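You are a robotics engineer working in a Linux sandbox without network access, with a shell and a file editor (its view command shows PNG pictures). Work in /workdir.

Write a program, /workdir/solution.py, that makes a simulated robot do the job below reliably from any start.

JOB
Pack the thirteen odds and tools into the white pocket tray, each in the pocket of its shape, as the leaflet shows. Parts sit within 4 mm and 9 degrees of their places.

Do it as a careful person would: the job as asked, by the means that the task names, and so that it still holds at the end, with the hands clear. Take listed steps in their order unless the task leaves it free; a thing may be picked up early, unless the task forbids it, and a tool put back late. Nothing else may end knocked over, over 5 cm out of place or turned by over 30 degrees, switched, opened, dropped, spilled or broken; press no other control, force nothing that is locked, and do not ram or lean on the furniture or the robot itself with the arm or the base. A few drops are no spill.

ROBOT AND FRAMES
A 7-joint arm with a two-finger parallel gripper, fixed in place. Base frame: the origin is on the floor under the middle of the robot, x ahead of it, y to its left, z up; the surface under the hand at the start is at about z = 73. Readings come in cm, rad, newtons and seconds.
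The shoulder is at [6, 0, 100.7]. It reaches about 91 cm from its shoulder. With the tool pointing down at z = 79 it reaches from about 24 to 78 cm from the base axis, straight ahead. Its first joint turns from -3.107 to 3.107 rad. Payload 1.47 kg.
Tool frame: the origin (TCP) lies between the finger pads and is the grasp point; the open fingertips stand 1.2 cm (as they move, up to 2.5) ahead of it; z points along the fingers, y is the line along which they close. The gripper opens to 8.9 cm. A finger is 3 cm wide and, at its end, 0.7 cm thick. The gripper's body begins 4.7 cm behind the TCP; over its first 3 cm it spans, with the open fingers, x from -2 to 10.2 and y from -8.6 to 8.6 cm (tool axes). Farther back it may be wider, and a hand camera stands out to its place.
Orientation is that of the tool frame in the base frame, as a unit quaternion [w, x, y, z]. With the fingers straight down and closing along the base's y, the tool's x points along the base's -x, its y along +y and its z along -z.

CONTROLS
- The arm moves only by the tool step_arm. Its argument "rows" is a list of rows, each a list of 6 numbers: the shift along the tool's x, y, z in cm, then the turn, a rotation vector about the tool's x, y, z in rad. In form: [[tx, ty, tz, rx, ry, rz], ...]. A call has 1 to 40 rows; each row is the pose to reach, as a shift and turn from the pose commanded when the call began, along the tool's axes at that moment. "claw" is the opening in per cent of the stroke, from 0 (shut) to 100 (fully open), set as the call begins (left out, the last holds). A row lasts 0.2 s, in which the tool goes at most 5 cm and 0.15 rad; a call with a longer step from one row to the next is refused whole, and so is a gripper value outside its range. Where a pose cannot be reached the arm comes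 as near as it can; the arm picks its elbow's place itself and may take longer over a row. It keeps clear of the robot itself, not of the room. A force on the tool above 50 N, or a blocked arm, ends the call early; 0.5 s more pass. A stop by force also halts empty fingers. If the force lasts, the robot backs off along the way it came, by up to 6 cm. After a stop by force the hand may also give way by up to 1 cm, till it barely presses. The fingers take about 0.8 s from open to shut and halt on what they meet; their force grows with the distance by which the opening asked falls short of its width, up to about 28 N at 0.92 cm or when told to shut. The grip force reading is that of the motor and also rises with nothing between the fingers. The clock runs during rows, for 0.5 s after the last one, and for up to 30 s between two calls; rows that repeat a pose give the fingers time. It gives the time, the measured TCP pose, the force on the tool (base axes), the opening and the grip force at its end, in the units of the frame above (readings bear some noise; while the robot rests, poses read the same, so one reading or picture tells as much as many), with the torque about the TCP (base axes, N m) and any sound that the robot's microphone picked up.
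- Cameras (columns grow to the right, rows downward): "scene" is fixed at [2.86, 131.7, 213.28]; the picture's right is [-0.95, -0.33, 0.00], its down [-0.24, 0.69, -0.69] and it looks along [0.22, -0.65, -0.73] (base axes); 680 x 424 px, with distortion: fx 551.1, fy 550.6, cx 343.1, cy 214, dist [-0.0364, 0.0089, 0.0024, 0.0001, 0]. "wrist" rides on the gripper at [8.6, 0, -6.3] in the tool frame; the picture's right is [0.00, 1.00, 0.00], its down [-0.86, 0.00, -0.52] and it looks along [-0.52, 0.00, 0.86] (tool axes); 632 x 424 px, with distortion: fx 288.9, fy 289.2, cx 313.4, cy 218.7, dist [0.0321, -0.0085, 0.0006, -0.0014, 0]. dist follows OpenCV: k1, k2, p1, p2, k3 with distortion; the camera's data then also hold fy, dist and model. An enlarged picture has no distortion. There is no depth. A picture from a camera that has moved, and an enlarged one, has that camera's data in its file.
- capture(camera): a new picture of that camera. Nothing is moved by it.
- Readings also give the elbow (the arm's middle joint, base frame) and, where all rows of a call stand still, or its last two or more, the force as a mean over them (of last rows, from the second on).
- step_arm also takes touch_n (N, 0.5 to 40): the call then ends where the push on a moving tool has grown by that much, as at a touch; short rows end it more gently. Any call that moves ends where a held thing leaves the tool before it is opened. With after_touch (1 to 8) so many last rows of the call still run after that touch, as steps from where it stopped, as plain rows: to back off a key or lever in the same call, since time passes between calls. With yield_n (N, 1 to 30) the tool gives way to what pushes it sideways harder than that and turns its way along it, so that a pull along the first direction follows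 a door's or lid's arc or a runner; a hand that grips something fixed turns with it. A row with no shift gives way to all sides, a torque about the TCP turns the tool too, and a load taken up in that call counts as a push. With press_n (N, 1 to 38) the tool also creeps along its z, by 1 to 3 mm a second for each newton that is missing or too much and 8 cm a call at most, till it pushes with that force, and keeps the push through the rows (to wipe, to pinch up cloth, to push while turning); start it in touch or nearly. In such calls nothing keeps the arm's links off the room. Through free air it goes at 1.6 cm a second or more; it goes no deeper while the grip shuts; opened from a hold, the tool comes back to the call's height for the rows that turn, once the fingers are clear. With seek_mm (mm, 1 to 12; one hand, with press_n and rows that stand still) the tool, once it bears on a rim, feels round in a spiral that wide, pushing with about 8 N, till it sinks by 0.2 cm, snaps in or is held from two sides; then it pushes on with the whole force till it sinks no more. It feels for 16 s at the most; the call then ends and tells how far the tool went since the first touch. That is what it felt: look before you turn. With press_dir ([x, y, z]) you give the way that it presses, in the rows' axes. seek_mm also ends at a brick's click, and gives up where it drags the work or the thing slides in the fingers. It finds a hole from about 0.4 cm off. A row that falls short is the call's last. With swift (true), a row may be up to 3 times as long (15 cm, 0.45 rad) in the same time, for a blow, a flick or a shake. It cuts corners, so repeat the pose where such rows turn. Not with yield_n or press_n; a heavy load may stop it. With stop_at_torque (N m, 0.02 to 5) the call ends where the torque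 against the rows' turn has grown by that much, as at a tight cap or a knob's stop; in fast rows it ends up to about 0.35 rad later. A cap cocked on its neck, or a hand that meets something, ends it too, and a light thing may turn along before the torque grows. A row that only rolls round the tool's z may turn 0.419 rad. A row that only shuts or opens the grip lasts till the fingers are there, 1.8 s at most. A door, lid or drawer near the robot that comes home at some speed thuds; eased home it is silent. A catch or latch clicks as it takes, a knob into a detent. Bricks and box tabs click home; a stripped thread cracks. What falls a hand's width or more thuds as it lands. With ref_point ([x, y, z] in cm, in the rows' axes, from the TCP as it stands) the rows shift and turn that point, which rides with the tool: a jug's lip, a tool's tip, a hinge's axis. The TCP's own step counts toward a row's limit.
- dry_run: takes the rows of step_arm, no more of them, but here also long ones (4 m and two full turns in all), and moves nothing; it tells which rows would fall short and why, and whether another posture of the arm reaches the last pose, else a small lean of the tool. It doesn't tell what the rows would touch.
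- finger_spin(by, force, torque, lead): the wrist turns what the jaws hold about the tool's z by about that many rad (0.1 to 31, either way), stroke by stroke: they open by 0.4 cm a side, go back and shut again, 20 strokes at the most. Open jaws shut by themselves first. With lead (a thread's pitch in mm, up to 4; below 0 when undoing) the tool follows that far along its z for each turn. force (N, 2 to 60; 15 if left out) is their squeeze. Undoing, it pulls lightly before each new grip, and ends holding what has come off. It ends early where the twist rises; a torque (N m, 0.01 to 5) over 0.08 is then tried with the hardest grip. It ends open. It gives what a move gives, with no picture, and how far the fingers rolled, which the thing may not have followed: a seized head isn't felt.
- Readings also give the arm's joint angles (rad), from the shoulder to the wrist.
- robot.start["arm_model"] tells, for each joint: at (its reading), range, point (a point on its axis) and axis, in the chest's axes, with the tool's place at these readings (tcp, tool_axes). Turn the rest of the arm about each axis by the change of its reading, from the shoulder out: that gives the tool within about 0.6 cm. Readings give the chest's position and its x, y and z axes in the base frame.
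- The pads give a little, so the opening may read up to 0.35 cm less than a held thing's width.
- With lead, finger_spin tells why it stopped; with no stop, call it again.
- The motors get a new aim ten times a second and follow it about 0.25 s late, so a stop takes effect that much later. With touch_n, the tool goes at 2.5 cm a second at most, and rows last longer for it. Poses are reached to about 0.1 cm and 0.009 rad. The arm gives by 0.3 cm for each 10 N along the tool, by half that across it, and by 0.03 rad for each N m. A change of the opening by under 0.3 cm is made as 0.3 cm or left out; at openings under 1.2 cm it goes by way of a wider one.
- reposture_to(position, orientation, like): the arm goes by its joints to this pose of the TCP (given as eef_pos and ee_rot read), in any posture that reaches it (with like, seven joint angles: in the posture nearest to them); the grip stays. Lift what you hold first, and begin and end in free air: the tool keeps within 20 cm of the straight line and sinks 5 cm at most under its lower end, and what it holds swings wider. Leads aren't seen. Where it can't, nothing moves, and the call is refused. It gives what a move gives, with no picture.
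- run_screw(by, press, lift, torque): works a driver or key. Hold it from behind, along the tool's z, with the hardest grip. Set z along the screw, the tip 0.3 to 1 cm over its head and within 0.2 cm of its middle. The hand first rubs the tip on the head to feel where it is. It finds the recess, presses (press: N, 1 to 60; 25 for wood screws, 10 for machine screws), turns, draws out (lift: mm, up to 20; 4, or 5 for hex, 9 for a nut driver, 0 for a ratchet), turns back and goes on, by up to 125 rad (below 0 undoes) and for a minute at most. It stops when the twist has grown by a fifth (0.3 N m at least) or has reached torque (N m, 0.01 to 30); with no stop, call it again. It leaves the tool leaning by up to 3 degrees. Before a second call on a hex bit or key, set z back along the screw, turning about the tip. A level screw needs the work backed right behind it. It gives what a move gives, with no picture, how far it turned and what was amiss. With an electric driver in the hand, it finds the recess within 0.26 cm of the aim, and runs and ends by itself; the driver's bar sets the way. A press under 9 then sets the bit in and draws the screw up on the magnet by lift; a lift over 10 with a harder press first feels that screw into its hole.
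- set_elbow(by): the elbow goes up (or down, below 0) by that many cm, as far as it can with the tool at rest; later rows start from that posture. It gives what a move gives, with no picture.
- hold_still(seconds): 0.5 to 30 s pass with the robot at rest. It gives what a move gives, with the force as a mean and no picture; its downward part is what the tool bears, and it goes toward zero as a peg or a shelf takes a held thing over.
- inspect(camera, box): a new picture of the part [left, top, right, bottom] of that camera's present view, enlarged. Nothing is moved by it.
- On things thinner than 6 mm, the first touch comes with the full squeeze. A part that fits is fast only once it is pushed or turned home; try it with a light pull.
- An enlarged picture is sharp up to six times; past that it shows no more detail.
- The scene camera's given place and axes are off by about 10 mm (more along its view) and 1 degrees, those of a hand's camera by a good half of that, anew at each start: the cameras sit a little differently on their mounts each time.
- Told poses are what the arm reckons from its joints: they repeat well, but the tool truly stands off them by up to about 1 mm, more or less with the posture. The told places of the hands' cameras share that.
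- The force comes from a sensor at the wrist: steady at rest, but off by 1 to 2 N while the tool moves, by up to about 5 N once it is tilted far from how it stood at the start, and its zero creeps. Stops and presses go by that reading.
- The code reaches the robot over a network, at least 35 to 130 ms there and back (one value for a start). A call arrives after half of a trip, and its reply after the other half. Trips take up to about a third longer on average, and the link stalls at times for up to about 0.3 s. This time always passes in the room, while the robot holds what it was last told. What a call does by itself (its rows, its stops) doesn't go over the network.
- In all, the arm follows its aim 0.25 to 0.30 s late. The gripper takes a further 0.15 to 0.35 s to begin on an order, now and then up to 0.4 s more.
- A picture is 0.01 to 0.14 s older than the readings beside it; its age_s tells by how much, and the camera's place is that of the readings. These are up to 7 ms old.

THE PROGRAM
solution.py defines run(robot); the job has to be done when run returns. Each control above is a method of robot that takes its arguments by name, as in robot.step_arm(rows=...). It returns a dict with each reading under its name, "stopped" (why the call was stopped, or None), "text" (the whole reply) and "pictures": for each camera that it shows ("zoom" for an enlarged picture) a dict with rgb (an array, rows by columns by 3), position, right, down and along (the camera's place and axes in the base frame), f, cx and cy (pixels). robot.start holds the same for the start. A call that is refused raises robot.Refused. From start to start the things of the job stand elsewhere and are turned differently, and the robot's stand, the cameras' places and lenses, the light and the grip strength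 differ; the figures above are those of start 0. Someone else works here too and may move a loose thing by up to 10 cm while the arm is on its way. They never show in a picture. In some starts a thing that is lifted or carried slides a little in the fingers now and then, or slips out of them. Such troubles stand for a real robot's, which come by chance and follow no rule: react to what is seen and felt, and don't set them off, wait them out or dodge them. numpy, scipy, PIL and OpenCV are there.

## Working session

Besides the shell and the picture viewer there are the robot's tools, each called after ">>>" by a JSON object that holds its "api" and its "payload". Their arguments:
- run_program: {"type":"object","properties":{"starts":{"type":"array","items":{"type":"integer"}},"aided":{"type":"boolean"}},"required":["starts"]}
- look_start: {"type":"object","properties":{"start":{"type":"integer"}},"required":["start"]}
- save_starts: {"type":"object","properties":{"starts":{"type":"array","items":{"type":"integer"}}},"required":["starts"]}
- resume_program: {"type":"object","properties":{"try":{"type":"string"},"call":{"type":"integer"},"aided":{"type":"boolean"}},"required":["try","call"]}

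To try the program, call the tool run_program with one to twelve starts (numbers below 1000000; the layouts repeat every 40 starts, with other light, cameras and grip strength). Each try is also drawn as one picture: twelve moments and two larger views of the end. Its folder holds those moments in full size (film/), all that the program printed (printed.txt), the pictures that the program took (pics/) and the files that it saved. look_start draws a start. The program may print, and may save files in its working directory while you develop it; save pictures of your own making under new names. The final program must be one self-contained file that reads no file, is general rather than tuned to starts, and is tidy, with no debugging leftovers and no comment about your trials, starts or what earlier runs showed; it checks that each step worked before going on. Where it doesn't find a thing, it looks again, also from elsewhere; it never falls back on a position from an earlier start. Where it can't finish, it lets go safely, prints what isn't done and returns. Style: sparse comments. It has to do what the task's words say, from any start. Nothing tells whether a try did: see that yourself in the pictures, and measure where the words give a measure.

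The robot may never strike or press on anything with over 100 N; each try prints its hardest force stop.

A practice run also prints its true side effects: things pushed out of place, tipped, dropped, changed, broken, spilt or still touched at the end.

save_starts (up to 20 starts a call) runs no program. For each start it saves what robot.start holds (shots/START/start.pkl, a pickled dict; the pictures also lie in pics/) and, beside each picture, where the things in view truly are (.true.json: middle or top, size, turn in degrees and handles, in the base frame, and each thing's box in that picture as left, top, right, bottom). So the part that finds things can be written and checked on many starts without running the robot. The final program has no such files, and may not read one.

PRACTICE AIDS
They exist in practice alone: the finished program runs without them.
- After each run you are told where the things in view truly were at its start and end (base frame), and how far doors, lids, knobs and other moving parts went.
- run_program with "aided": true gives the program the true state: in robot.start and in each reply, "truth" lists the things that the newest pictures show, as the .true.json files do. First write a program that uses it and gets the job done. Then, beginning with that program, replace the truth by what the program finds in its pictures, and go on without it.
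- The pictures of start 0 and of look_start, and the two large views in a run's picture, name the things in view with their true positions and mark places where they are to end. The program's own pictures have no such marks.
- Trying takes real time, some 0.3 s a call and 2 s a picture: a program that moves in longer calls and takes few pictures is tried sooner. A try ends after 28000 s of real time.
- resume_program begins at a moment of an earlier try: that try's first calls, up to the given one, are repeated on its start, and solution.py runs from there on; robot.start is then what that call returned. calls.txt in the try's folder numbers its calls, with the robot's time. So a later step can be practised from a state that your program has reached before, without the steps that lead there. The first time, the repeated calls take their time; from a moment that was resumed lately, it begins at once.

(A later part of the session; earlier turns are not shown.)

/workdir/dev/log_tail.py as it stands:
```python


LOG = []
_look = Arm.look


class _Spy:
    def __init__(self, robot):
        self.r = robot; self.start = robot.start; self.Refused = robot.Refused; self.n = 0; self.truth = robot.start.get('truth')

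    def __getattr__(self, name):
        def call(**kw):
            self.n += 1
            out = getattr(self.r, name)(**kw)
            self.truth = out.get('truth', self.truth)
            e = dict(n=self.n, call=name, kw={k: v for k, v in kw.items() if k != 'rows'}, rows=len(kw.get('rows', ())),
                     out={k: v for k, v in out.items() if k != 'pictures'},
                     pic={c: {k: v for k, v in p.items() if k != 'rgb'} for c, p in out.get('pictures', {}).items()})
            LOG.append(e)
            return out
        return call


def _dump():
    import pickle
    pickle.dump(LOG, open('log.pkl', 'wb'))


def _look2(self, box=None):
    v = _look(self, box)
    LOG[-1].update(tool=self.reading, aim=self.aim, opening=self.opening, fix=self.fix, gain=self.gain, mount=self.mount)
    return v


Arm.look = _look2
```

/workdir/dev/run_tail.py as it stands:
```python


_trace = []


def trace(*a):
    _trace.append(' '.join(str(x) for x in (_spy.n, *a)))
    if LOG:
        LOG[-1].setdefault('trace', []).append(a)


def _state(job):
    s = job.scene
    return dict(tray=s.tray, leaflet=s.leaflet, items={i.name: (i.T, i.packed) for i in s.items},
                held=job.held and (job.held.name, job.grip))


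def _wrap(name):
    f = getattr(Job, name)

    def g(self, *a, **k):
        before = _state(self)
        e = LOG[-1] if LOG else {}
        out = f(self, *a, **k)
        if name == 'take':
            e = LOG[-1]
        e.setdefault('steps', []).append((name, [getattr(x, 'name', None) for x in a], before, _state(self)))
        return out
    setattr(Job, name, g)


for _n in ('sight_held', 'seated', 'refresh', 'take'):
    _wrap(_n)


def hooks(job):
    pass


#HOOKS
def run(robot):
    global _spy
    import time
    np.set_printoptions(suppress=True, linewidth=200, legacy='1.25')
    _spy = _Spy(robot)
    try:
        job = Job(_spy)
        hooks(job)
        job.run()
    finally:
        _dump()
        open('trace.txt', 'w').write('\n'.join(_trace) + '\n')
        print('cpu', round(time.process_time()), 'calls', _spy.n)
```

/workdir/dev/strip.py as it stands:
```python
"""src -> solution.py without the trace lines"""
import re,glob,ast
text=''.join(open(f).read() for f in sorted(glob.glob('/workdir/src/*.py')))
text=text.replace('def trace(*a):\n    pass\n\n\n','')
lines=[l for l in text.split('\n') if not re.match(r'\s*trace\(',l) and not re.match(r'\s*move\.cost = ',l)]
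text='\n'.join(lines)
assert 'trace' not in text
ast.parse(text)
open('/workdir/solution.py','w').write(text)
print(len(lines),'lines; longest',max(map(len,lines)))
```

```bash
cd /workdir && python - <<'E'
import re
rows=[]
for l in open('/tmp/roll.txt'):
    m=re.match(r'(\S+) pre \[(\d+)\].*low \[(\d+)\] open \[(\d+)\] after \[(\d+)\] \| short (\S+) touch (\d) raised (\S+) lean \[ *(\S+) +(\S+) *\]',l)
    if m: rows.append((float(m[6])+float(m[8]),int(m[2]),int(m[3]),int(m[5]),int(m[7]),round(abs(float(m[9]))+abs(float(m[10])),1)))
rows.sort()
print(' '.join(f'{d:.2f}:{lo}>{af}{"t" if t else ""}{"L" if le>0.1 else ""}' for d,pre,lo,af,t,le in rows))
E
cat dev/x_release.py; python dev/t_roll2.py marker 032 033 038_start141 039 041 042 056 057 2>&1 | cut -c1-170
```

```text
-0.02:0>0t -0.02:0>0 0.02:0>0 0.06:7>8 0.08:1>0 0.09:1>0 0.09:1>0 0.09:1>0 0.09:1>0 0.11:0>0 0.11:1>0 0.11:1>0 0.12:0>0 0.12:1>0 0.13:0>0 0.13:0>0 0.13:1>0 0.14:0>0 0.15:0>0 0.15:0>0 0.15:1>0 0.15:1>0 0.15:0>0 0.16:0>0 0.16:0>0 0.16:1>0 0.16:1>0 0.17:0>0 0.17:1>0 0.17:1>0 0.17:0>0 0.17:0>0 0.17:0>0 0.17:2>0 0.18:0>0 0.18:0>0 0.18:0>0 0.18:0>0 0.18:0>0 0.18:1>0 0.18:1>0 0.18:1>0 0.19:0>0 0.19:0>0 0.19:0>0 0.19:0>0 0.19:1>13 0.20:0>0 0.20:0>0 0.20:0>0 0.20:79>90 0.21:0>0 0.21:0>0 0.21:0>0 0.21:0>12 0.21:18>21 0.21:1>0 0.23:0>0 0.23:0>0 0.23:0>0 0.23:0>1 0.23:0>2 0.23:1>0 0.24:0>0 0.24:1>0 0.24:1>0 0.25:0>0 0.25:0>0 0.25:0>0 0.25:0>0 0.26:1>10 0.26:1>10 0.27:1>6 0.27:2>0L 0.27:90>90 0.28:0>8 0.29:0>0 0.29:1>1 0.31:1>0t 0.36:0>9L 0.39:1>3L 0.40:1>9L 0.41:1>10L 0.47:3>9L 0.50:11>30L 0.56:0>5L


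def hooks(job):
    arm, scene = job.arm, job.scene
    rng = np.random.default_rng(int(abs(job.arm.joints[0]) * 1e4))
    item = scene.items[2]
    job.inspect = lambda: None
    pack, deliver = job.pack, job.deliver
    job.pack = lambda it: pack(it) if it is item else setattr(it, 'packed', it.T is None or True)
    ends = []

    def tilt():
        job.robot.capture(camera='wrist')
        return [t for t in _spy.truth if 'marker' in t['name']][0]['tilt']

    def again(it, move):
        ok = deliver(it, move)
        if not ok or ends:
            return ok
        end = arm.aim
        ends.append(end)
        out = {0: [], 1: []}
        for k in range(36):
            style = k % 2
            before = tilt()
            if style:
                arm.grip(arm.opening + 0.3)
            mid = arm.opening
            arm.grip(move.width + 1.0)
            out[style].append((tilt() - before, round(mid, 2)))
            arm.line(end, settle=0)
            arm.grip(0)
            off = np.r_[rng.normal(0, 0.06, 2), 0]
            arm.line(shifted(end, off + 0.9 * UP), step=0.4)
            arm.line(shifted(end, off + 0.23 * UP), step=0.14, settle=2)
            if arm.opening < 1.5:
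                break
        for s in out:
            print(s, [d for d, _ in out[s]], out[s][0][1])
        return ok
    job.deliver = again
032_start62 marker lat ends [-0.   -0.02] along -0.09 z [0.17 0.2 ] short -0.05 F [-0.   0.3  0.3] tilt [0] lean [34.92  0.   -0.    1.65]
032_start64 marker lat ends [0.04 0.03] along -0.06 z [ 0.07 -0.03] short 0.01 F [-0.1  0.3  2. ] tilt [0] lean [64.04 -0.01  0.   -1.26]
032_start65 marker lat ends [0.06 0.02] along 0.05 z [0.26 0.3 ] short 0.00 F [ 0.2  0.1 -0.1] tilt [10] lean [44.71  0.01  0.01  1.86]
Traceback (most recent call last):
  File "/workdir/dev/t_roll2.py", line 8, in <module>
    L=pickle.load(open(f'/workdir/runs/{r}/log.pkl','rb'))
                  ~~~~^^^^^^^^^^^^^^^^^^^^^^^^^^^^^^^^^^^
FileNotFoundError: [Errno 2] No such file or directory: '/workdir/runs/032_start67/log.pkl'
```

```bash
cd /workdir && ls && wc -l src/*.py && cat build.sh && ls dev | head -100
```

```text
build.sh
dev
pics
runs
shots
solution.py
src
start0
   180 src/a_geom.py
    51 src/b_colours.py
    54 src/b_models.py
   117 src/b_parts.py
   200 src/c_vision.py
   119 src/c_wtable.py
   227 src/c_zfind.py
   180 src/d_arm.py
   414 src/e_plan.py
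   712 src/f_job.py
  2254 total
#!/bin/sh
cd /workdir && cat src/*.py > dev/lib.py
[ "$1" = sol ] && python dev/strip.py
[ "$1" = dev ] && cat dev/lib.py dev/log_tail.py dev/run_tail.py > solution.py
exit 0
a.jpg
a.png
b.jpg
base.py
c.jpg
cast.pkl
collect.py
data.py
drops.py
ed.py
ends.py
ends.txt
fit2.py
fitdims.py
fitted0.pkl
fix008.pkl
he0.pkl
judge.py
leaf.pkl
leaf.png
leaf2.png
lib.py
log_tail.py
mk.py
models.py
mont.py
palette.py
pics.py
run_tail.py
scene0.jpg
scene10.jpg
scene20.jpg
scene30.jpg
seq.py
sol_027.py
sol_035.py
sol_045.py
sol_050.py
sol_053.py
strip.py
surveys.py
t.py
t_143.py
t_150.py
t_211.py
t_bal.py
t_bal_show.py
t_cal.py
t_cal2.py
t_cases.py
t_cast.py
t_clutter.py
t_cost.py
t_cover.py
t_edge.py
t_ends.py
t_find.py
t_held.py
t_inward.py
t_joints.py
t_left.py
t_lying.py
t_margin.py
t_marks.py
t_mem.py
t_open.py
t_pins.py
t_pins_data.py
t_pix.py
t_pix2.py
t_pix3.py
t_plan.py
t_prop.py
t_roll.py
t_roll2.py
t_roll3.py
t_seated.py
t_seated2.py
t_shown.py
t_sight.py
t_sight2.py
t_sight3.py
t_slide.py
t_slips.py
t_stops.py
t_tray.py
t_traytrack.py
t_white.py
t_yaw.py
trayba.py
trayba2.py
views0.pkl
why.py
wrist0.jpg
wrist10.jpg
wrist20.jpg
wrist30.jpg
x_cap.py
x_drop.py
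x_release.py
```

```bash
cd /workdir && cat src/f_job.py
```

```text
# ---------------------------------------------------------------- the job

TABLE_GUESS = 73.0
SEEN = 0.36
PATIENCE = 2400
CARRY_HEIGHTS = (4.2, 6, 8.5, 11, 15)
SURVEY = ((0, 41, 0), (0.35, 38, -0.4), (0.9, 42, -0.3), (0.5, 55, 0.15),
          (0, 57, 0.24), (-0.5, 55, 0.15), (-0.9, 42, -0.3), (-0.35, 38, -0.4))
SLIDES = ((0, 0), (0.5, 0), (1.1, 0), (0.4, 0.25), (0.4, -0.25), (0.4, 0.6), (0.4, -0.6))
NUDGES = ((0, 0), (0, 0), (0.14, 0), (-0.14, 0), (0, 0.12), (0, -0.12))


def trace(*a):
    pass


class Job:
    def __init__(self, robot):
        self.robot, self.arm, self.scene = robot, Arm(robot), Scene()
        self.held = self.grip = None
        self.sway = self.hunts = 0

    # ------------------------------------------------ getting about

    def load_points(self, opening):
        points = hand_points(round(opening, 1))
        if self.held is None:
            return points
        return np.vstack([points, apply(self.grip, self.held.part.surface[0][::2])])

    def above(self, tool, opening, level):
        """The tool raised till all that it bears is above this level."""
        return shifted(tool, UP * max(0, level - apply(tool, self.load_points(opening))[:, 2].min()))

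    def route(self, goal, opening):
        """Polar corners from here to the goal: up, across at a height that clears everything, and down."""
        scene, points = self.scene, self.load_points(max(opening, self.arm.opening))
        ends = self.arm.polar(), to_polar(goal)
        lowest = [apply(from_polar(end), points)[:, 2].min() - scene.table for end in ends]
        keep_low = self.held and all(item.T is not None for item in scene.items)
        best = None
        for height in CARRY_HEIGHTS[0 if keep_low else 2:]:
            a, b = (end + np.eye(6)[2] * max(0, height - low) for end, low in zip(ends, lowest))
            for radius in (99, 56, 44):
                corners = [a] + [np.r_[end[0], radius, end[2:]] for end in (a, b) if end[1] > radius] + [b]
                poses = [T for p, q in zip(corners, corners[1:]) for T in between(p, q, 1.5, 0.12)]
                gap = min(min(scene.clearance(apply(T, points), self.held), 4 * strain(T)[0]) for T in poses)
                if any(scene.cluttered(apply(T, points)) for T in poses):
                    gap = min(gap, 0)
                if best is None or gap > best[0] + 0.2:
                    best = gap, [a] + corners + [b, ends[1]]
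                if gap > 1.3:
                    return best[1]
        return best[1]

    def travel(self, goal, opening=None):
        arm = self.arm
        if np.linalg.norm(goal[:2, 3] - arm.aim[:2, 3]) < 1.2 and angle_between(goal, arm.aim) < 0.1:
            guard = {"touch_n": 6} if self.held and goal[2, 3] < arm.aim[2, 3] else {}
            return arm.line(goal, opening=opening, **guard)
        wary = self.held and self.held.part is BOTTLE
        for again in (False, True):
            if again and not self.unwind():
                break
            poses = arm.path(self.route(goal, opening or arm.opening), 2 if wary else 3.5)
            if arm.can_follow(poses):
                return self.follow_warily(poses) if wary else arm.follow(poses, opening)
        return False

    def follow_warily(self, poses):
        """Goes in short stretches, since no call ends by itself if the bottle slides down and hangs by its cap."""
        arm, least = self.arm, self.arm.opening - 0.4
        for i in range(0, len(poses), 2):
            if not arm.follow(poses[i:i + 2], settle=2 * (i + 2 >= len(poses))) or arm.opening < least:
                return False
        return True

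    def unwind(self):
        """Takes the arm up into free air and there into its plain posture."""
        arm = self.arm
        polar = arm.polar()
        high = np.array([polar[0], 40, self.scene.table + 35, 0, 0, 0])
        arm.rise(4)
        arm.follow(arm.path(self.route(from_polar(high + np.eye(6)[5] * np.clip(polar[5], -2, 2)), arm.opening)))
        return arm.tool[2, 3] > self.scene.table + 20 and arm.reposture(high)

    def straighten(self):
        joints = self.arm.joints
        if abs(joints[2]) > 1.5 or abs(joints[4]) > 1.3 or joints[5] < 0:
            self.unwind()
        self.arm.raise_elbow()

    def station(self, bearing, radius, lean, height=32):
        return from_polar([bearing, radius, self.scene.table + height, 0, -CAMERA_PITCH - lean, 0])

    def station_over(self, T, height, aside=0, back=0):
        bearing, radius = to_polar(T)[:2]
        near = np.clip(radius, 34 + back, 60)
        return self.station(bearing + aside / near, near - back, max(-0.55, (radius - near) / 45 - 0.28), height)

    def look(self, box=None):
        view = self.arm.look(box)
        self.mark_known(view)
        return view

    def mark_known(self, view):
        view.known[:] = 0
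        if self.scene.leaflet is not None:
            view.cover(view.known, apply(self.scene.leaflet, LEAFLET.points))
        view.cover(view.known, apply(self.scene.tray, TRAY_BULK.points))
        view.odds_cache.clear()

    def zoom(self, view, points):
        uv = view.project(points)
        half = np.clip(np.abs(uv - uv.mean(0)).max(0) + 15, view.size / 11, view.size / 2)
        middle = np.clip(uv.mean(0), half, view.size - half)
        return self.look([*(middle - half), *(middle + half)])

    def look_twice(self, view):
        """This view and one from beside it, so that heights can be told."""
        arm, scene = self.arm, self.scene
        level = self.above(arm.aim, arm.opening, scene.table + 8.5)
        goals = [shifted(level, 8 * side * unit(arm.aim[:3, 1] * (1, 1, 0))) for side in (1, -1)]
        goal = min(goals, key=lambda T: scene.room_cost(T, arm.opening) + posture_cost(T)
                   + 0.01 * np.linalg.norm((T - scene.tray)[:2, 3]))
        poses = straight(arm.aim, level, 2) + straight(level, goal, 2)
        if scene.room_cost(goal, arm.opening) < np.inf and arm.can_follow(poses) and arm.follow(poses):
            return [view, self.look()]
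        return [view]

    # ------------------------------------------------ the first look round

    def survey(self):
        arm, scene = self.arm, self.scene
        start = [View(picture) for picture in self.robot.start["pictures"].values()]
        scene.tray = upright(best_tray(find_tray(view, TABLE_GUESS) for view in start).T, TABLE_GUESS)
        high = arm.polar()
        high[1:3] = min(high[1], 45), max(high[2], scene.table + 31)
        arm.follow(arm.path([high]), STROKE, settle=0)
        self.straighten()
        views = self.look_round(to_polar(scene.tray)[0])
        fit = best_tray(find_tray(view, scene.table) for view in views[::4])
        if fit.support < 0.5:
            views += self.look_round(-to_polar(scene.tray)[0])
            fit = best_tray(find_tray(view, scene.table) for view in views)
        if fit.support < 0.5:
            return False
        scene.tray = upright(fit.T, scene.table)
        close = self.calibrate(views)
        if not close:
            return False
        for view in views + close:
            view.pose = view.told @ arm.fix
        arm.gain = white_balance(views + close, scene.tray)
        trace('gain', arm.gain.round(3))
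        for view in views + close:
            view.balance(arm.gain)
            self.mark_known(view)
        scene.leaflet = find_leaflet(views, scene.tray)
        for view in views + close:
            self.mark_known(view)
        parts = dict.fromkeys(item.part for item in scene.items)
        self.assign([lead for part in parts for view in views for lead in self.scan(view, part)], scene.items)
        for view in close:
            self.refresh([view])
        rating, _, T = max((lead for view in views for lead in self.scan(view, AERIAL)),
                           key=lambda lead: lead[0], default=(0, None, None))
        scene.aerial = T if rating > SEEN - 0.04 else None
        trace('aerial', round(rating, 2), T is not None and T[:3, 3].round(1))
        for item in scene.items:
            if item.T is None:
                self.hunt(item, fallen=False)
        scene.map_table(views)
        return True

    def look_round(self, bearing):
        views = []
        for turn, radius, lean in SURVEY:
            self.arm.follow(self.arm.path([to_polar(self.station(bearing + turn, radius, lean))]))
            if not views:
                self.arm.raise_elbow()
            views.append(self.arm.look())
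        return views

    def calibrate(self, views):
        """Learns how the camera really sits on the hand from four views of the tray; returns them if it did."""
        arm, scene = self.arm, self.scene
        for tolerance in (0.25, 0.25, 0.35, 0.5):
            bearing, radius = to_polar(scene.tray)[:2]
            close = []
            for twist, height, lean in ((-2.2, 14, 0), (-1.1, 18, 0.3), (1.1, 18, 0.3), (2.2, 14, 0)):
                T = from_polar([bearing, radius - 2, scene.table + height, 0, 0, twist]) @ pose(turn=(0, lean, 0))
                arm.follow(arm.path([to_polar(T)]))
                close.append(arm.look())
            fits = [(view, tray_near(view, scene.tray)) for view in views + close]
            sightings = [(view, fit.T) for view, fit in fits if fit.support > 0.6 and fit.seen > 180]
            if sum(view in close for view, _ in sightings) >= 3:
                arm.fix, scene.tray, left = calibrate(sightings, scene.tray)
                arm.mount = frame(*np.mean([inv(view.reading) @ view.told for view in close], 0)[:3].T)
                trace('calibrated', arm.fix[:3, 3].round(2), scene.tray[:3, 3].round(2), left.round(2))
                if np.sort(left)[-2] < tolerance:
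                    return close
            arm.follow(arm.path([to_polar(self.station(bearing, radius - 6, 0))]))
            views = [arm.look()]
            scene.tray = upright(find_tray(views[0], scene.table).T, scene.table)

    def scan(self, view, part, fallen=False):
        """Looks for the part all over the picture; gives leads as (rating, part, pose)."""
        scene, tumbles = self.scene, UPRIGHT + part.tumbles() * fallen
        centre = view.on_level([view.centre], scene.table)[0]
        things = scene.things() + [(TRAY_BULK, scene.tray)]
        fits = search(view, part, scene.table, centre, 42, things, tumbles)
        if fallen:
            fits += search_propped(view, part, scene.table, centre, 42, things)
            fits += [fit for fit in search_tray(view, part, scene.tray, scene.things())
                     if scene.over_tray(apply(fit.T, part.middle), 3)]
        return [(fit.rating * min(1, fit.visible + 0.2), part, fit.T) for fit in fits]

    def assign(self, leads, items, least=SEEN):
        """Gives the best leads to those of the items that are lost."""
        scene = self.scene
        for rating, part, T in sorted(leads, key=lambda lead: -lead[0]):
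            middle = apply(T, part.middle)
            item = next((item for item in items if item.part is part and item.T is None), None)
            if (item and np.linalg.norm(middle - scene.tray[:3, 3]) < 62 and vacant(middle, scene.things())
                    and rating > least + 0.25 * item.times_misled(T)):
                item.put(T, rating > 0.6)
                trace('found', item.name, round(rating, 2), middle.round(1), T[2, :3].round(1))

    # ------------------------------------------------ keeping track

    def sight_tray(self, views):
        """Brings the tray's pose up to date. None if too little of it shows, False if it isn't where it was."""
        scene = self.scene
        fit = fit_pose(views, TRAY, scene.tray, (0.5, 0.5, 0.08, 0.004, 0.004, 0.05), 0.35, scene.things())
        if fit.seen < 60:
            return None
        if fit.support < 0.5:
            trace('tray lost', round(fit.support, 2), fit.seen)
            return False
        scene.move_tray(upright(fit.T, scene.table))
        return fit

    def regain_tray(self):
        scene = self.scene
        for aside, back in ((0, 0), (12, 6), (-12, 6)):
            self.travel(self.station_over(scene.tray, 24, aside, back))
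            view = self.arm.look()
            if self.held:
                view.cover(view.blind, apply(view.tool @ self.grip, self.held.part.points))
            fit = find_tray(view, scene.table, scene.load())
            trace('tray again', round(fit.support, 2), fit.seen, (fit.T - scene.tray)[:3, 3].round(1))
            if fit.support > 0.5:
                scene.move_tray(upright(fit.T, scene.table))
                return True
        return False

    def sight(self, views, item, thorough):
        """The best fit of the item where it should be, or else near there; None if it can't be seen from here."""
        scene, part, view = self.scene, item.part, views[0]
        things = scene.things(item) + [(TRAY_BULK, scene.tray)]
        mask = masked(view, things, apply(item.T, part.middle))
        if judge(view, part, Fit(item.T), mask).visible < 0.5:
            return None
        plain = [view.without(TRAY.rims(scene.tray)) for view in views] if scene.near_tray(item) else views
        fit = (fit_in_depth(plain, part, item.T, things) if len(views) > 1
               else fit_pose(plain, part, item.T, LYING, 0.4, things))
        fit.rating = max(judge(view, part, fit, mask).rating, 0.8 * fit.support * item.sure)
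        if fit.rating > SEEN + 0.1:
            return fit
        fits = search(view, part, scene.table, item.T[:3, 3], 15, things, UPRIGHT + part.tumbles() * thorough)
        if len(views) > 1:
            leads = search_propped(view, part, scene.table, item.T[:3, 3], 15, things)
            leads += search_tray(view, part, scene.tray, scene.things(item)) if scene.near_tray(item) else []
            leads.sort(key=lambda lead: -lead.rating)
            fits += [judge(view, part, fit_in_depth(plain, part, lead.T, things), mask) for lead in leads[:2]]
        return max([fit] + fits, key=lambda fit: fit.rating)

    def refresh(self, views, first=None):
        """Checks the tray and the loose parts near the hand; the first counts as lost if it isn't there."""
        scene = self.scene
        if self.sight_tray(views) is False:
            self.regain_tray()
            return False
        for item in sorted(scene.items, key=lambda item: item is not first):
            if item.T is None or item.packed or item is self.held:
                continue
            if item is not first and np.linalg.norm((item.T - views[0].tool)[:2, 3]) > 24:
                continue
            fit = self.sight(views if item is first else views[:1], item, item is first)
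            trace('sight', item.name, fit and (round(fit.rating, 2), round(fit.support, 2), round(fit.visible, 2), (fit.T - item.T)[:3, 3].round(2))) if item is first or fit and (fit.rating < SEEN + 0.1 or np.linalg.norm((fit.T - item.T)[:3, 3]) > 1) else 0
            if fit and fit.rating > SEEN - 0.1 * (item.sure and np.linalg.norm((fit.T - item.T)[:3, 3]) < 0.5):
< truncated lines 295-416 >
...ds whether the screwdriver has rolled, unless that can't be put right; True if this is news."""
        before = item.roll
        item.roll = read_roll(view, item.T) if item.part is SCREWDRIVER and item.times_rolled < 8 else 0
        item.times_rolled += item.roll != 0
        return bool(item.roll) != bool(before)

    def drag(self, item, tipping):
        """Draws the part a little way, or tips it over, with the shut fingertips; False if there is no way to."""
        arm = self.arm
        for tool, way in self.scene.drags(item, arm.aim, tipping)[:6]:
            if self.travel(shifted(tool, 2 * UP), 0):
                trace('drag', item.name, way.round(1))
                if arm.line(shifted(tool, -0.8 * UP), step=0.3, touch_n=3):
                    item.lose()  # the fingertips met nothing
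                else:
                    down = (-arm.aim[2, :3]).tolist()
                    arm.line(shifted(arm.aim, way), step=0.25, press_n=4, press_dir=down, touch_n=15)
                arm.rise(7)
                item.T, item.roll = None, 0
                return True
        return False

    def take(self, item, move):
        """Goes down and grips; True if the fingers then hold the part."""
        arm = self.arm
        pick = move.pick(item.T)
        arm.line(shifted(pick, UP * (arm.aim - pick)[2, 3]), settle=0)
        down = arm.line(pick, step=0.4, touch_n=5)
        if not down and (arm.tool - pick)[2, 3] < 0.5:
            down = arm.rise(0.15)
        trace('down', down, (arm.tool - pick)[:3, 3].round(2))
        if down:
            arm.grip()
            arm.slipped_at = None
            trace('gripped', arm.opening, move.width)
            least = min(move.width, np.ptp(item.part.body, axis=1) @ np.abs(move.hand[:3, 1]))
            if least - 0.55 < arm.opening < move.width + 0.4:
                move.width = min(move.width, arm.opening + 0.2)
                self.sight_grip(self.look(), item, move)
                return True
            arm.release(move.opening)
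        self.back_off(item)
        return False

    def sight_grip(self, view, item, move):
        """Notes how the part sits in the fingers, which have centred it and turned it into line."""
        part, pads = item.part, pad_frame(view.tool, move.width)
        T = view.tool @ inv(move.hand)
        off = apply(move.swung(item.T), part.middle) - apply(T, part.middle)
        T = shifted(T, off - pads[:3, 1] * (off @ pads[:3, 1]))
        turn, lean = np.abs(move.skew)
        spread = (0.08 + 0.3 * turn + lean, 0.03, 0.04 + lean, 0.004, 0.005 + 0.2 * lean, 0.005)
        fit = fit_pose([view], part, T, spread, 0.2 + 0.3 * turn + lean, base=pads)
        trace('in hand', round(fit.support, 2), fit.seen, (fit.T - T)[:3, 3].round(2), turn_of(fit.T @ inv(T)).round(3))
        self.held, self.grip = item, inv(view.tool) @ (fit.T if fit.support > 0.4 else T)
        self.sway = np.linalg.norm(view.tool[:2, 2])

    def back_off(self, item):
        level = max(apply(item.T, item.part.points)[:, 2].max() + 1.5, self.scene.table + 8.5)
        self.arm.line(self.above(self.arm.aim, self.arm.opening, level), step=1.2)

    # ------------------------------------------------ setting it down

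    def holds(self, move):
        return self.arm.opening > move.width - 0.4 and self.arm.slipped_at is None

    def dangles(self, move):
        """Whether the part has slid down so far that the fingers now have it by a narrower place."""
        arm = self.arm
        if self.holds(move) or arm.slipped_at is not None:
            return False
        arm.grip()
        return arm.opening > 0.5 and arm.slipped_at is None

    def sight_held(self, view):
        """Checks whether the part has sunk in the fingers, or swung round the pads."""
        part, T, pads = self.held.part, view.tool @ self.grip, pad_frame(view.tool, self.arm.opening)
        aside = 0.03 + 0.3 * (self.sway + np.linalg.norm(view.tool[:2, 2]))
        best = fit_pose([view], part, T, (0.03, 0.02, 0.02, 0.003, 0.005, 0.003), 0.1).support
        trace('held', round(best, 2))
        for drop, pitch in SLIDES:
            if best > (0.42 if pitch else 0.75):
                break
            guess = pads @ pose((0, 0, -drop), (0, pitch, 0)) @ inv(pads) @ T
            spread = (aside + 0.2, 0.015, 0.4, 0.003, 0.12, 0.003) if pitch else (aside, 0.015, 0.4, 0.003, 0.015, 0.003)
            fit = fit_pose([view], part, guess, spread, 0.3, base=pads)
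            sunk = (apply(T, part.middle) - apply(fit.T, part.middle))[2]
            if fit.support > best + 0.25 or fit.support > best + 0.1 and sunk > 0.12 and not pitch:
                best, self.grip = fit.support, inv(view.tool) @ fit.T
                trace('  slid', round(best, 2), (apply(inv(pads) @ fit.T, part.middle) - apply(inv(pads) @ T, part.middle)).round(2), turn_of(inv(pads) @ fit.T @ inv(T) @ pads).round(3))
        self.held.T = self.held.last = view.tool @ self.grip

    def deliver(self, item, move):
        """Carries the part over its target, lines it up by sight and lowers it; True if it went down all the way."""
        arm, scene = self.arm, self.scene
        floor = scene.table + TRAY_TOP if move.home else apply(move.target, item.part.points)[:, 2].min()
        nudges, gap = list(NUDGES), 2.0 if all(other.T is not None for other in scene.items) else 6.0
        goal, unseen = scene.target(move) @ inv(self.grip), 0
        for _ in range(14):
            arrived = self.travel(self.above(goal, move.width, floor + gap))
            if not self.holds(move) or not nudges or arm.stopped:
                return False
            view = self.look()
            self.sight_held(view)
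            tray = self.sight_tray([view])
            if move.home and not tray:
                unseen += 1
                if not self.regain_tray() or unseen > 2:
                    return False
                goal, gap = scene.target(move) @ inv(self.grip), 2.0
                continue
            target = tray.T @ move.target if move.home else move.target
            goal = target @ inv(self.grip)
            raised = scene.headroom(goal, move.width, move.home)
            if arm.opening < move.width - 0.12:
                raised = max(raised, 0.1)  # fingers on a round part's shoulder would wedge it against the floor
            if posture_cost(goal) + scene.place_cost(item, goal, move, 0.2) == np.inf:
                trace('no room', round(raised, 2))
                return False
            miss = np.linalg.norm(apply(target - item.T, item.part.points)[:, :2], axis=1).max()
            trace('line up', round(miss, 2), round(tray.support, 2) if tray else tray)
            if not arrived or miss > 0.3 or gap > 1:
                gap = 0.5 if miss < 1.5 else 2.0
                continue
            end = shifted(goal, np.r_[(goal[:2, :2] @ nudges.pop(0)), raised])
            arm.line(self.above(end, move.width, floor + 0.4), settle=1)
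            arm.line(end, step=0.14, touch_n=4)
            short = (arm.tool - end)[2, 3]
            trace('lowered', round(short, 2), bool(arm.stopped), 'to seat', round(raised, 2), (arm.tool - end)[:2, 3].round(2))
            item.T = item.last = arm.tool @ self.grip
            entered = item.part.depth - raised - short
            if not move.home or entered > (0.2 if short < 0.35 else 0.45 * item.part.depth):
                return self.holds(move)
        return False

    def put_back(self, item, move, origin):
        """Returns a part that can't be delivered to where it lay: by sight, or failing that by touch."""
        arm = self.arm
        if self.holds(move) and self.deliver(item, Move(move.hand, move.width, move.skew, origin)):
            return
        if not (self.holds(move) or self.dangles(move)):
            return
        below = shifted(arm.aim, np.r_[(origin @ move.hand - arm.aim)[:2, 3], -99])
        goal, T = self.above(below, move.width, self.scene.table), arm.aim @ self.grip
        tips = apply(arm.aim, (0, 0, tip_depth(arm.opening)))
        sag = 0 if self.holds(move) else max(0, (apply(T, item.part.points) - tips)[:, 2].max())
        trace('put back', item.name, round(sag, 1), arm.opening)
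        self.grip = inv(arm.aim) @ shifted(T, -sag * UP)
        self.travel(shifted(goal, (4 + sag) * UP))
        arm.line(shifted(arm.aim, UP * (goal - arm.aim)[2, 3]), step=0.3, touch_n=3)
        item.T = item.last = arm.tool @ self.grip

    def accept(self, item, view):
        """Counts the part as packed if it lies in its pocket, the right way round."""
        scene = self.scene
        if scene.is_home(item):
            self.look_closely(item, view)
        item.packed = scene.is_home(item) and item.ends_read and (item.marks_read or not item.part.marks)
        if item.packed:
            item.T = item.last = scene.seat(item)
        return item.packed

    def seated(self, views, item):
        """Whether the pictures show the part home in its pocket; if not, notes where it is."""
        scene, part = self.scene, item.part
        seat, things = scene.seat(item), scene.things(item) + [(TRAY_BULK, scene.tray)]

        def rated(prior, spread, reach):
            fit = fit_pose(views, part, prior, spread, reach, things)
            middle, floor = apply(fit.T, part.middle), scene.table + TRAY_TOP
            best = max(judge(view, part, fit, masked(view, things, middle), floor).rating for view in views)
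            return best, settle(part, fit.T)

        rating, T = rated(seat, SEATED, 0.25)
        trace('seated', item.name, round(rating, 2), (T - seat)[:3, 3].round(2))
        for lift in (0, 0.5, 1) if rating < 0.5 else ():
            other = rated(shifted(seat, lift * part.depth * UP), ASKEW, 0.5)
            if other[0] > max(rating + 0.1, 0.48):
                rating, T = other
                trace('  askew', round(rating, 2), (T - seat)[:3, 3].round(2), turn_of(inv(seat) @ T).round(2))
        item.T = item.last = T
        if rating > 0.4:
            return self.accept(item, views[-1])
        item.T, item.packed = None, False
        return False

    def check(self, item):
        views = self.look_twice(self.look())
        if self.sight_tray(views) is False and self.regain_tray():
            views = self.look_twice(self.look())
        return self.seated(views, item)

    def leave_edge(self, item):
        """Takes a part that stood by the table's edge inward before it goes up, so that it can't fall to the floor."""
        arm, scene = self.arm, self.scene
        if scene.propped(item) or any(other.T is None for other in scene.items):
            return
        low = shifted(arm.aim, 1.2 * UP)
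        way = scene.way_inward(item, low, self.load_points(arm.opening))
        if way is not None:
            trace('inward', item.name, way.round(1))
            poses = straight(arm.aim, low, 1.2) + [low] + straight(low, shifted(low, way), 2)
            if arm.can_follow(poses):
                arm.follow(poses, settle=0)

    def carry(self, item, move):
        """Takes the part to its target, lets go, and sees what became of it."""
        arm, origin = self.arm, move.swung(item.T)
        self.leave_edge(item)
        if self.holds(move):
            arm.line(self.above(arm.aim, arm.opening, self.scene.table + CARRY_HEIGHTS[0]), settle=1)
        delivered = self.holds(move) and self.deliver(item, move)
        if not delivered:
            if self.holds(move):
                item.failed_picks.append(origin @ move.hand)
            self.put_back(item, move, origin)
        slipped = not self.holds(move)
        self.held = None
        if slipped:
            trace('slipped', item.name)
            item.T = item.last = (arm.tool if arm.slipped_at is None else arm.slipped_at) @ self.grip
        if slipped or origin[2, 2] < 0.9:
            item.doubt()
        item.marks_read &= item.part.kind != "drum"  # a round part may have turned between the pads
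        item.blank_faces = [(item.T @ inv(origin))[:3, :3] @ normal for normal in item.blank_faces]
        arm.release(move.width + 1.0)
        self.back_off(item)
        if move.home and (delivered or np.linalg.norm((item.T - self.scene.target(move))[:2, 3]) < 2):
            self.check(item)
        elif slipped:
            item.T = None

    def pack(self, item):
        vain_hunts = 0
        for _ in range(14):
            if item.packed or vain_hunts == 2 or self.arm.clock > PATIENCE:
                return
            self.straighten()
            if item.T is None and not self.hunt(item):
                vain_hunts += 1
            elif move := self.close_in(item):
                if self.take(item, move):
                    self.carry(item, move)
                else:
                    item.failed_picks.append(move.pick(item.T))

    def inspect(self):
        """Looks over the packed tray once more."""
        self.straighten()
        for _ in range(2):
            views = []
            for aside in (-6, 6):
                self.travel(self.station_over(self.scene.tray, 18, aside), STROKE)
                views.append(self.look())
            if self.sight_tray(views) or not self.regain_tray():
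                break
        for item in self.scene.items:
            if item.packed:
                self.seated(views, item)

    def let_go(self):
        """Sets down whatever the fingers hold, straight below them, and lifts the hand clear."""
        arm, item = self.arm, self.held
        if item:
            goal = self.above(shifted(arm.aim, -99 * UP), arm.opening, self.scene.table)
            arm.line(goal, step=0.3, touch_n=3)
            arm.release(arm.opening + 1.2)
            item.T, item.last, self.held = None, arm.tool @ self.grip, None
        arm.line(self.above(arm.aim, arm.opening, self.scene.table + 12), step=1.2)

    def attempt(self, step, *items):
        """Runs a step; if it breaks off, says why and leaves the hand empty and clear."""
        try:
            return step(*items)
        except (self.robot.Refused, ArithmeticError, LookupError, TypeError, ValueError) as error:
            trace('BROKE', __import__('traceback').format_exc())
            print(f"Broke off: {step.__name__}", *(item.name for item in items), f"({error})")
            if self.scene.tray is not None:
                self.let_go()

    def run(self):
        items = self.scene.items
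        if not (self.attempt(self.survey) or self.attempt(self.survey)):
            print("Not done: the tray can't be made out, so nothing is packed.")
            return
        for _ in range(3):
            for item in items:
                self.attempt(self.pack, item)
            self.attempt(self.inspect)
            if all(item.packed for item in items) or self.arm.clock > PATIENCE:
                break
        if left := [item.name for item in items if not item.packed]:
            print("Not done:", ", ".join(left))


def run(robot):
    Job(robot).run()
```

```bash
cd /workdir && sed -n 293,420p src/f_job.py
```

```text
            trace('sight', item.name, fit and (round(fit.rating, 2), round(fit.support, 2), round(fit.visible, 2), (fit.T - item.T)[:3, 3].round(2))) if item is first or fit and (fit.rating < SEEN + 0.1 or np.linalg.norm((fit.T - item.T)[:3, 3]) > 1) else 0
            if fit and fit.rating > SEEN - 0.1 * (item.sure and np.linalg.norm((fit.T - item.T)[:3, 3]) < 0.5):
                item.update(fit.T, item.sure or item is first)
            elif item is first:
                item.lose()
        return True

    def look_closely(self, item, view):
        """Reads from an enlarged picture which way up and round the part is, if that is open. True if it did."""
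        def marks_show(T):
            return part.marks and T[2, 2] > 0.9 and top_shown(view, part, T, things) > 0

        part, things = item.part, self.scene.things(item) + [(TRAY_BULK, self.scene.tray)]
        ends = not item.ends_read and any(top_shown(view, part, T, things) > 0.4 for T in part.twins(item.T))
        if not (ends or not item.marks_read and marks_show(item.T)):
            return False
        close = self.zoom(view, apply(item.T, part.points))
        item.T = fit_pose([close], part, item.T, LYING, 0.15, things).T
        if ends:
            item.T, item.blank_faces = read_ends(close, part, item.T, item.blank_faces, things)
            item.ends_read = True
        if marks_show(item.T):
            item.T, item.marks_read = read_marks(close, part, item.T), True
            trace('marks', item.name, round(np.degrees(heading(item.T[:3, 0])), 1), item.T[:2, 3].round(1))
        return True

    def hunt(self, item, fallen=True):
        """Looks for a lost part, first near where it was, then everywhere; in the end a faint lead will do."""
        scene, leads = self.scene, []
        if fallen:
            item.doubt()
        self.hunts += 1
        bearing = to_polar(scene.tray)[0] + 0.12 * (self.hunts % 3 - 1)
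        stations = [self.station_over(T, 25, aside, back) for T in (item.last, scene.tray) if fallen and T is not None
                    for aside, back in ((0, 0), (7, 8), (-7, 8))]
        for station in stations + [self.station(bearing + turn, radius, lean, 29) for turn, radius, lean in SURVEY]:
            self.travel(station, STROKE)
            view = self.look()
            if self.sight_tray([view]) is False:
                self.regain_tray()
            leads += [(rating - item.remoteness(T), part, T) for rating, part, T in self.scan(view, item.part, fallen)]
            self.assign(leads, [item], SEEN + 0.1)
            if item.T is not None:
                return True
        self.assign(leads, [item], 0.2)
        if item.T is None:
            item.false_leads.clear()
        return item.T is not None

    # ------------------------------------------------ taking a part

    def first_in_reach(self, item, moves, beyond):
        """The first of the moves that the arm can make; beyond collects the poses that it can't reach."""
        def in_reach(*stages):
            return self.arm.can_follow(self.arm.path(to_polar(shifted(T, z * UP)) for T, z in stages))

        limit = len(beyond) + 16
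        for move in moves:
            pick, place = move.pick(item.T), self.scene.target(move) @ move.hand
            if any(alike(T, other) for T in (pick, place) for other in beyond):
                continue
            if in_reach((pick, 7), (pick, 0), (pick, 5), (place, 5), (place, 0)):
                trace('move', item.name, move.home, round(move.cost, 1), move.skew, to_polar(pick).round(2), to_polar(place).round(2))
                return move
            beyond.append(place if in_reach((pick, 7), (pick, 0), (pick, 5)) else pick)
            trace('beyond', 'place' if beyond[-1] is place else 'pick', to_polar(beyond[-1]).round(2))
            if len(beyond) == limit:
                return None

    def choose(self, item):
        arm, scene = self.arm, self.scene
        for again in (False, True):
            beyond = []
            move = (self.first_in_reach(item, scene.moves_home(item, arm.aim), beyond)
                    or self.first_in_reach(item, scene.moves_aside(item, arm.aim), beyond))
            if move or again or not beyond or not self.unwind():
                trace('no move', item.name, item.T[:3, 3].round(1), item.T[2, :3].round(2)) if not move else 0
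                return move

    def close_in(self, item):
        """Brings the open fingers just over the part, as often as it takes; returns the move that then holds."""
        scene, part = self.scene, item.part
        move, low, stuck = None, False, False
        for _ in range(10):
            move, planned = move or self.choose(item), item.T
            top = apply(planned, part.points)[:, 2].max()
            if move:
                level = top + 0.8 if low else max(top + 2, scene.table + 8.5)
                arrived = self.travel(self.above(move.pick(planned), move.opening, level), move.opening)
            elif stuck:
                tipped = part is BRUSH and item.T[2, 2] < 0.7 and self.drag(item, tipping=True)
                if not (tipped or self.drag(item, tipping=False) or item.times_misled(item.T)):
                    item.lose()
                return None
            else:
                arrived, low, stuck = self.travel(self.station_over(planned, 14), STROKE), False, True
            if not arrived:
                move, low = None, False
                continue
            views = [self.look()]
            if not low and scene.propped(item):
                views = self.look_twice(views[0])
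            if not self.refresh(views, item):
                move, low = None, False
            elif item.T is None or len(views) > 1 and self.accept(item, views[-1]):
                return None
            elif np.linalg.norm((item.T - planned)[:3, 3]) > 4:
                move, low, stuck = None, False, False
            elif (self.look_closely(item, views[-1]) or move is None
                  or np.linalg.norm((item.T - planned)[:3, 3]) > 1 or angle_between(item.T, planned) > 0.15
                  or not low and self.note_roll(item, views[0])):
                move, low = None, False
            elif item.roll and not scene.propped(item) and self.drag(item, tipping=True):
                return None
            elif scene.pick_cost(item, item.T, move)[0] == np.inf:
                move, low = None, True
            elif low:
                return move
            else:
                low = True
        return None

    def note_roll(self, item, view):
        """Reads whether the screwdriver has rolled, unless that can't be put right; True if this is news."""
        before = item.roll
        item.roll = read_roll(view, item.T) if item.part is SCREWDRIVER and item.times_rolled < 8 else 0
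        item.times_rolled += item.roll != 0
        return bool(item.roll) != bool(before)
```

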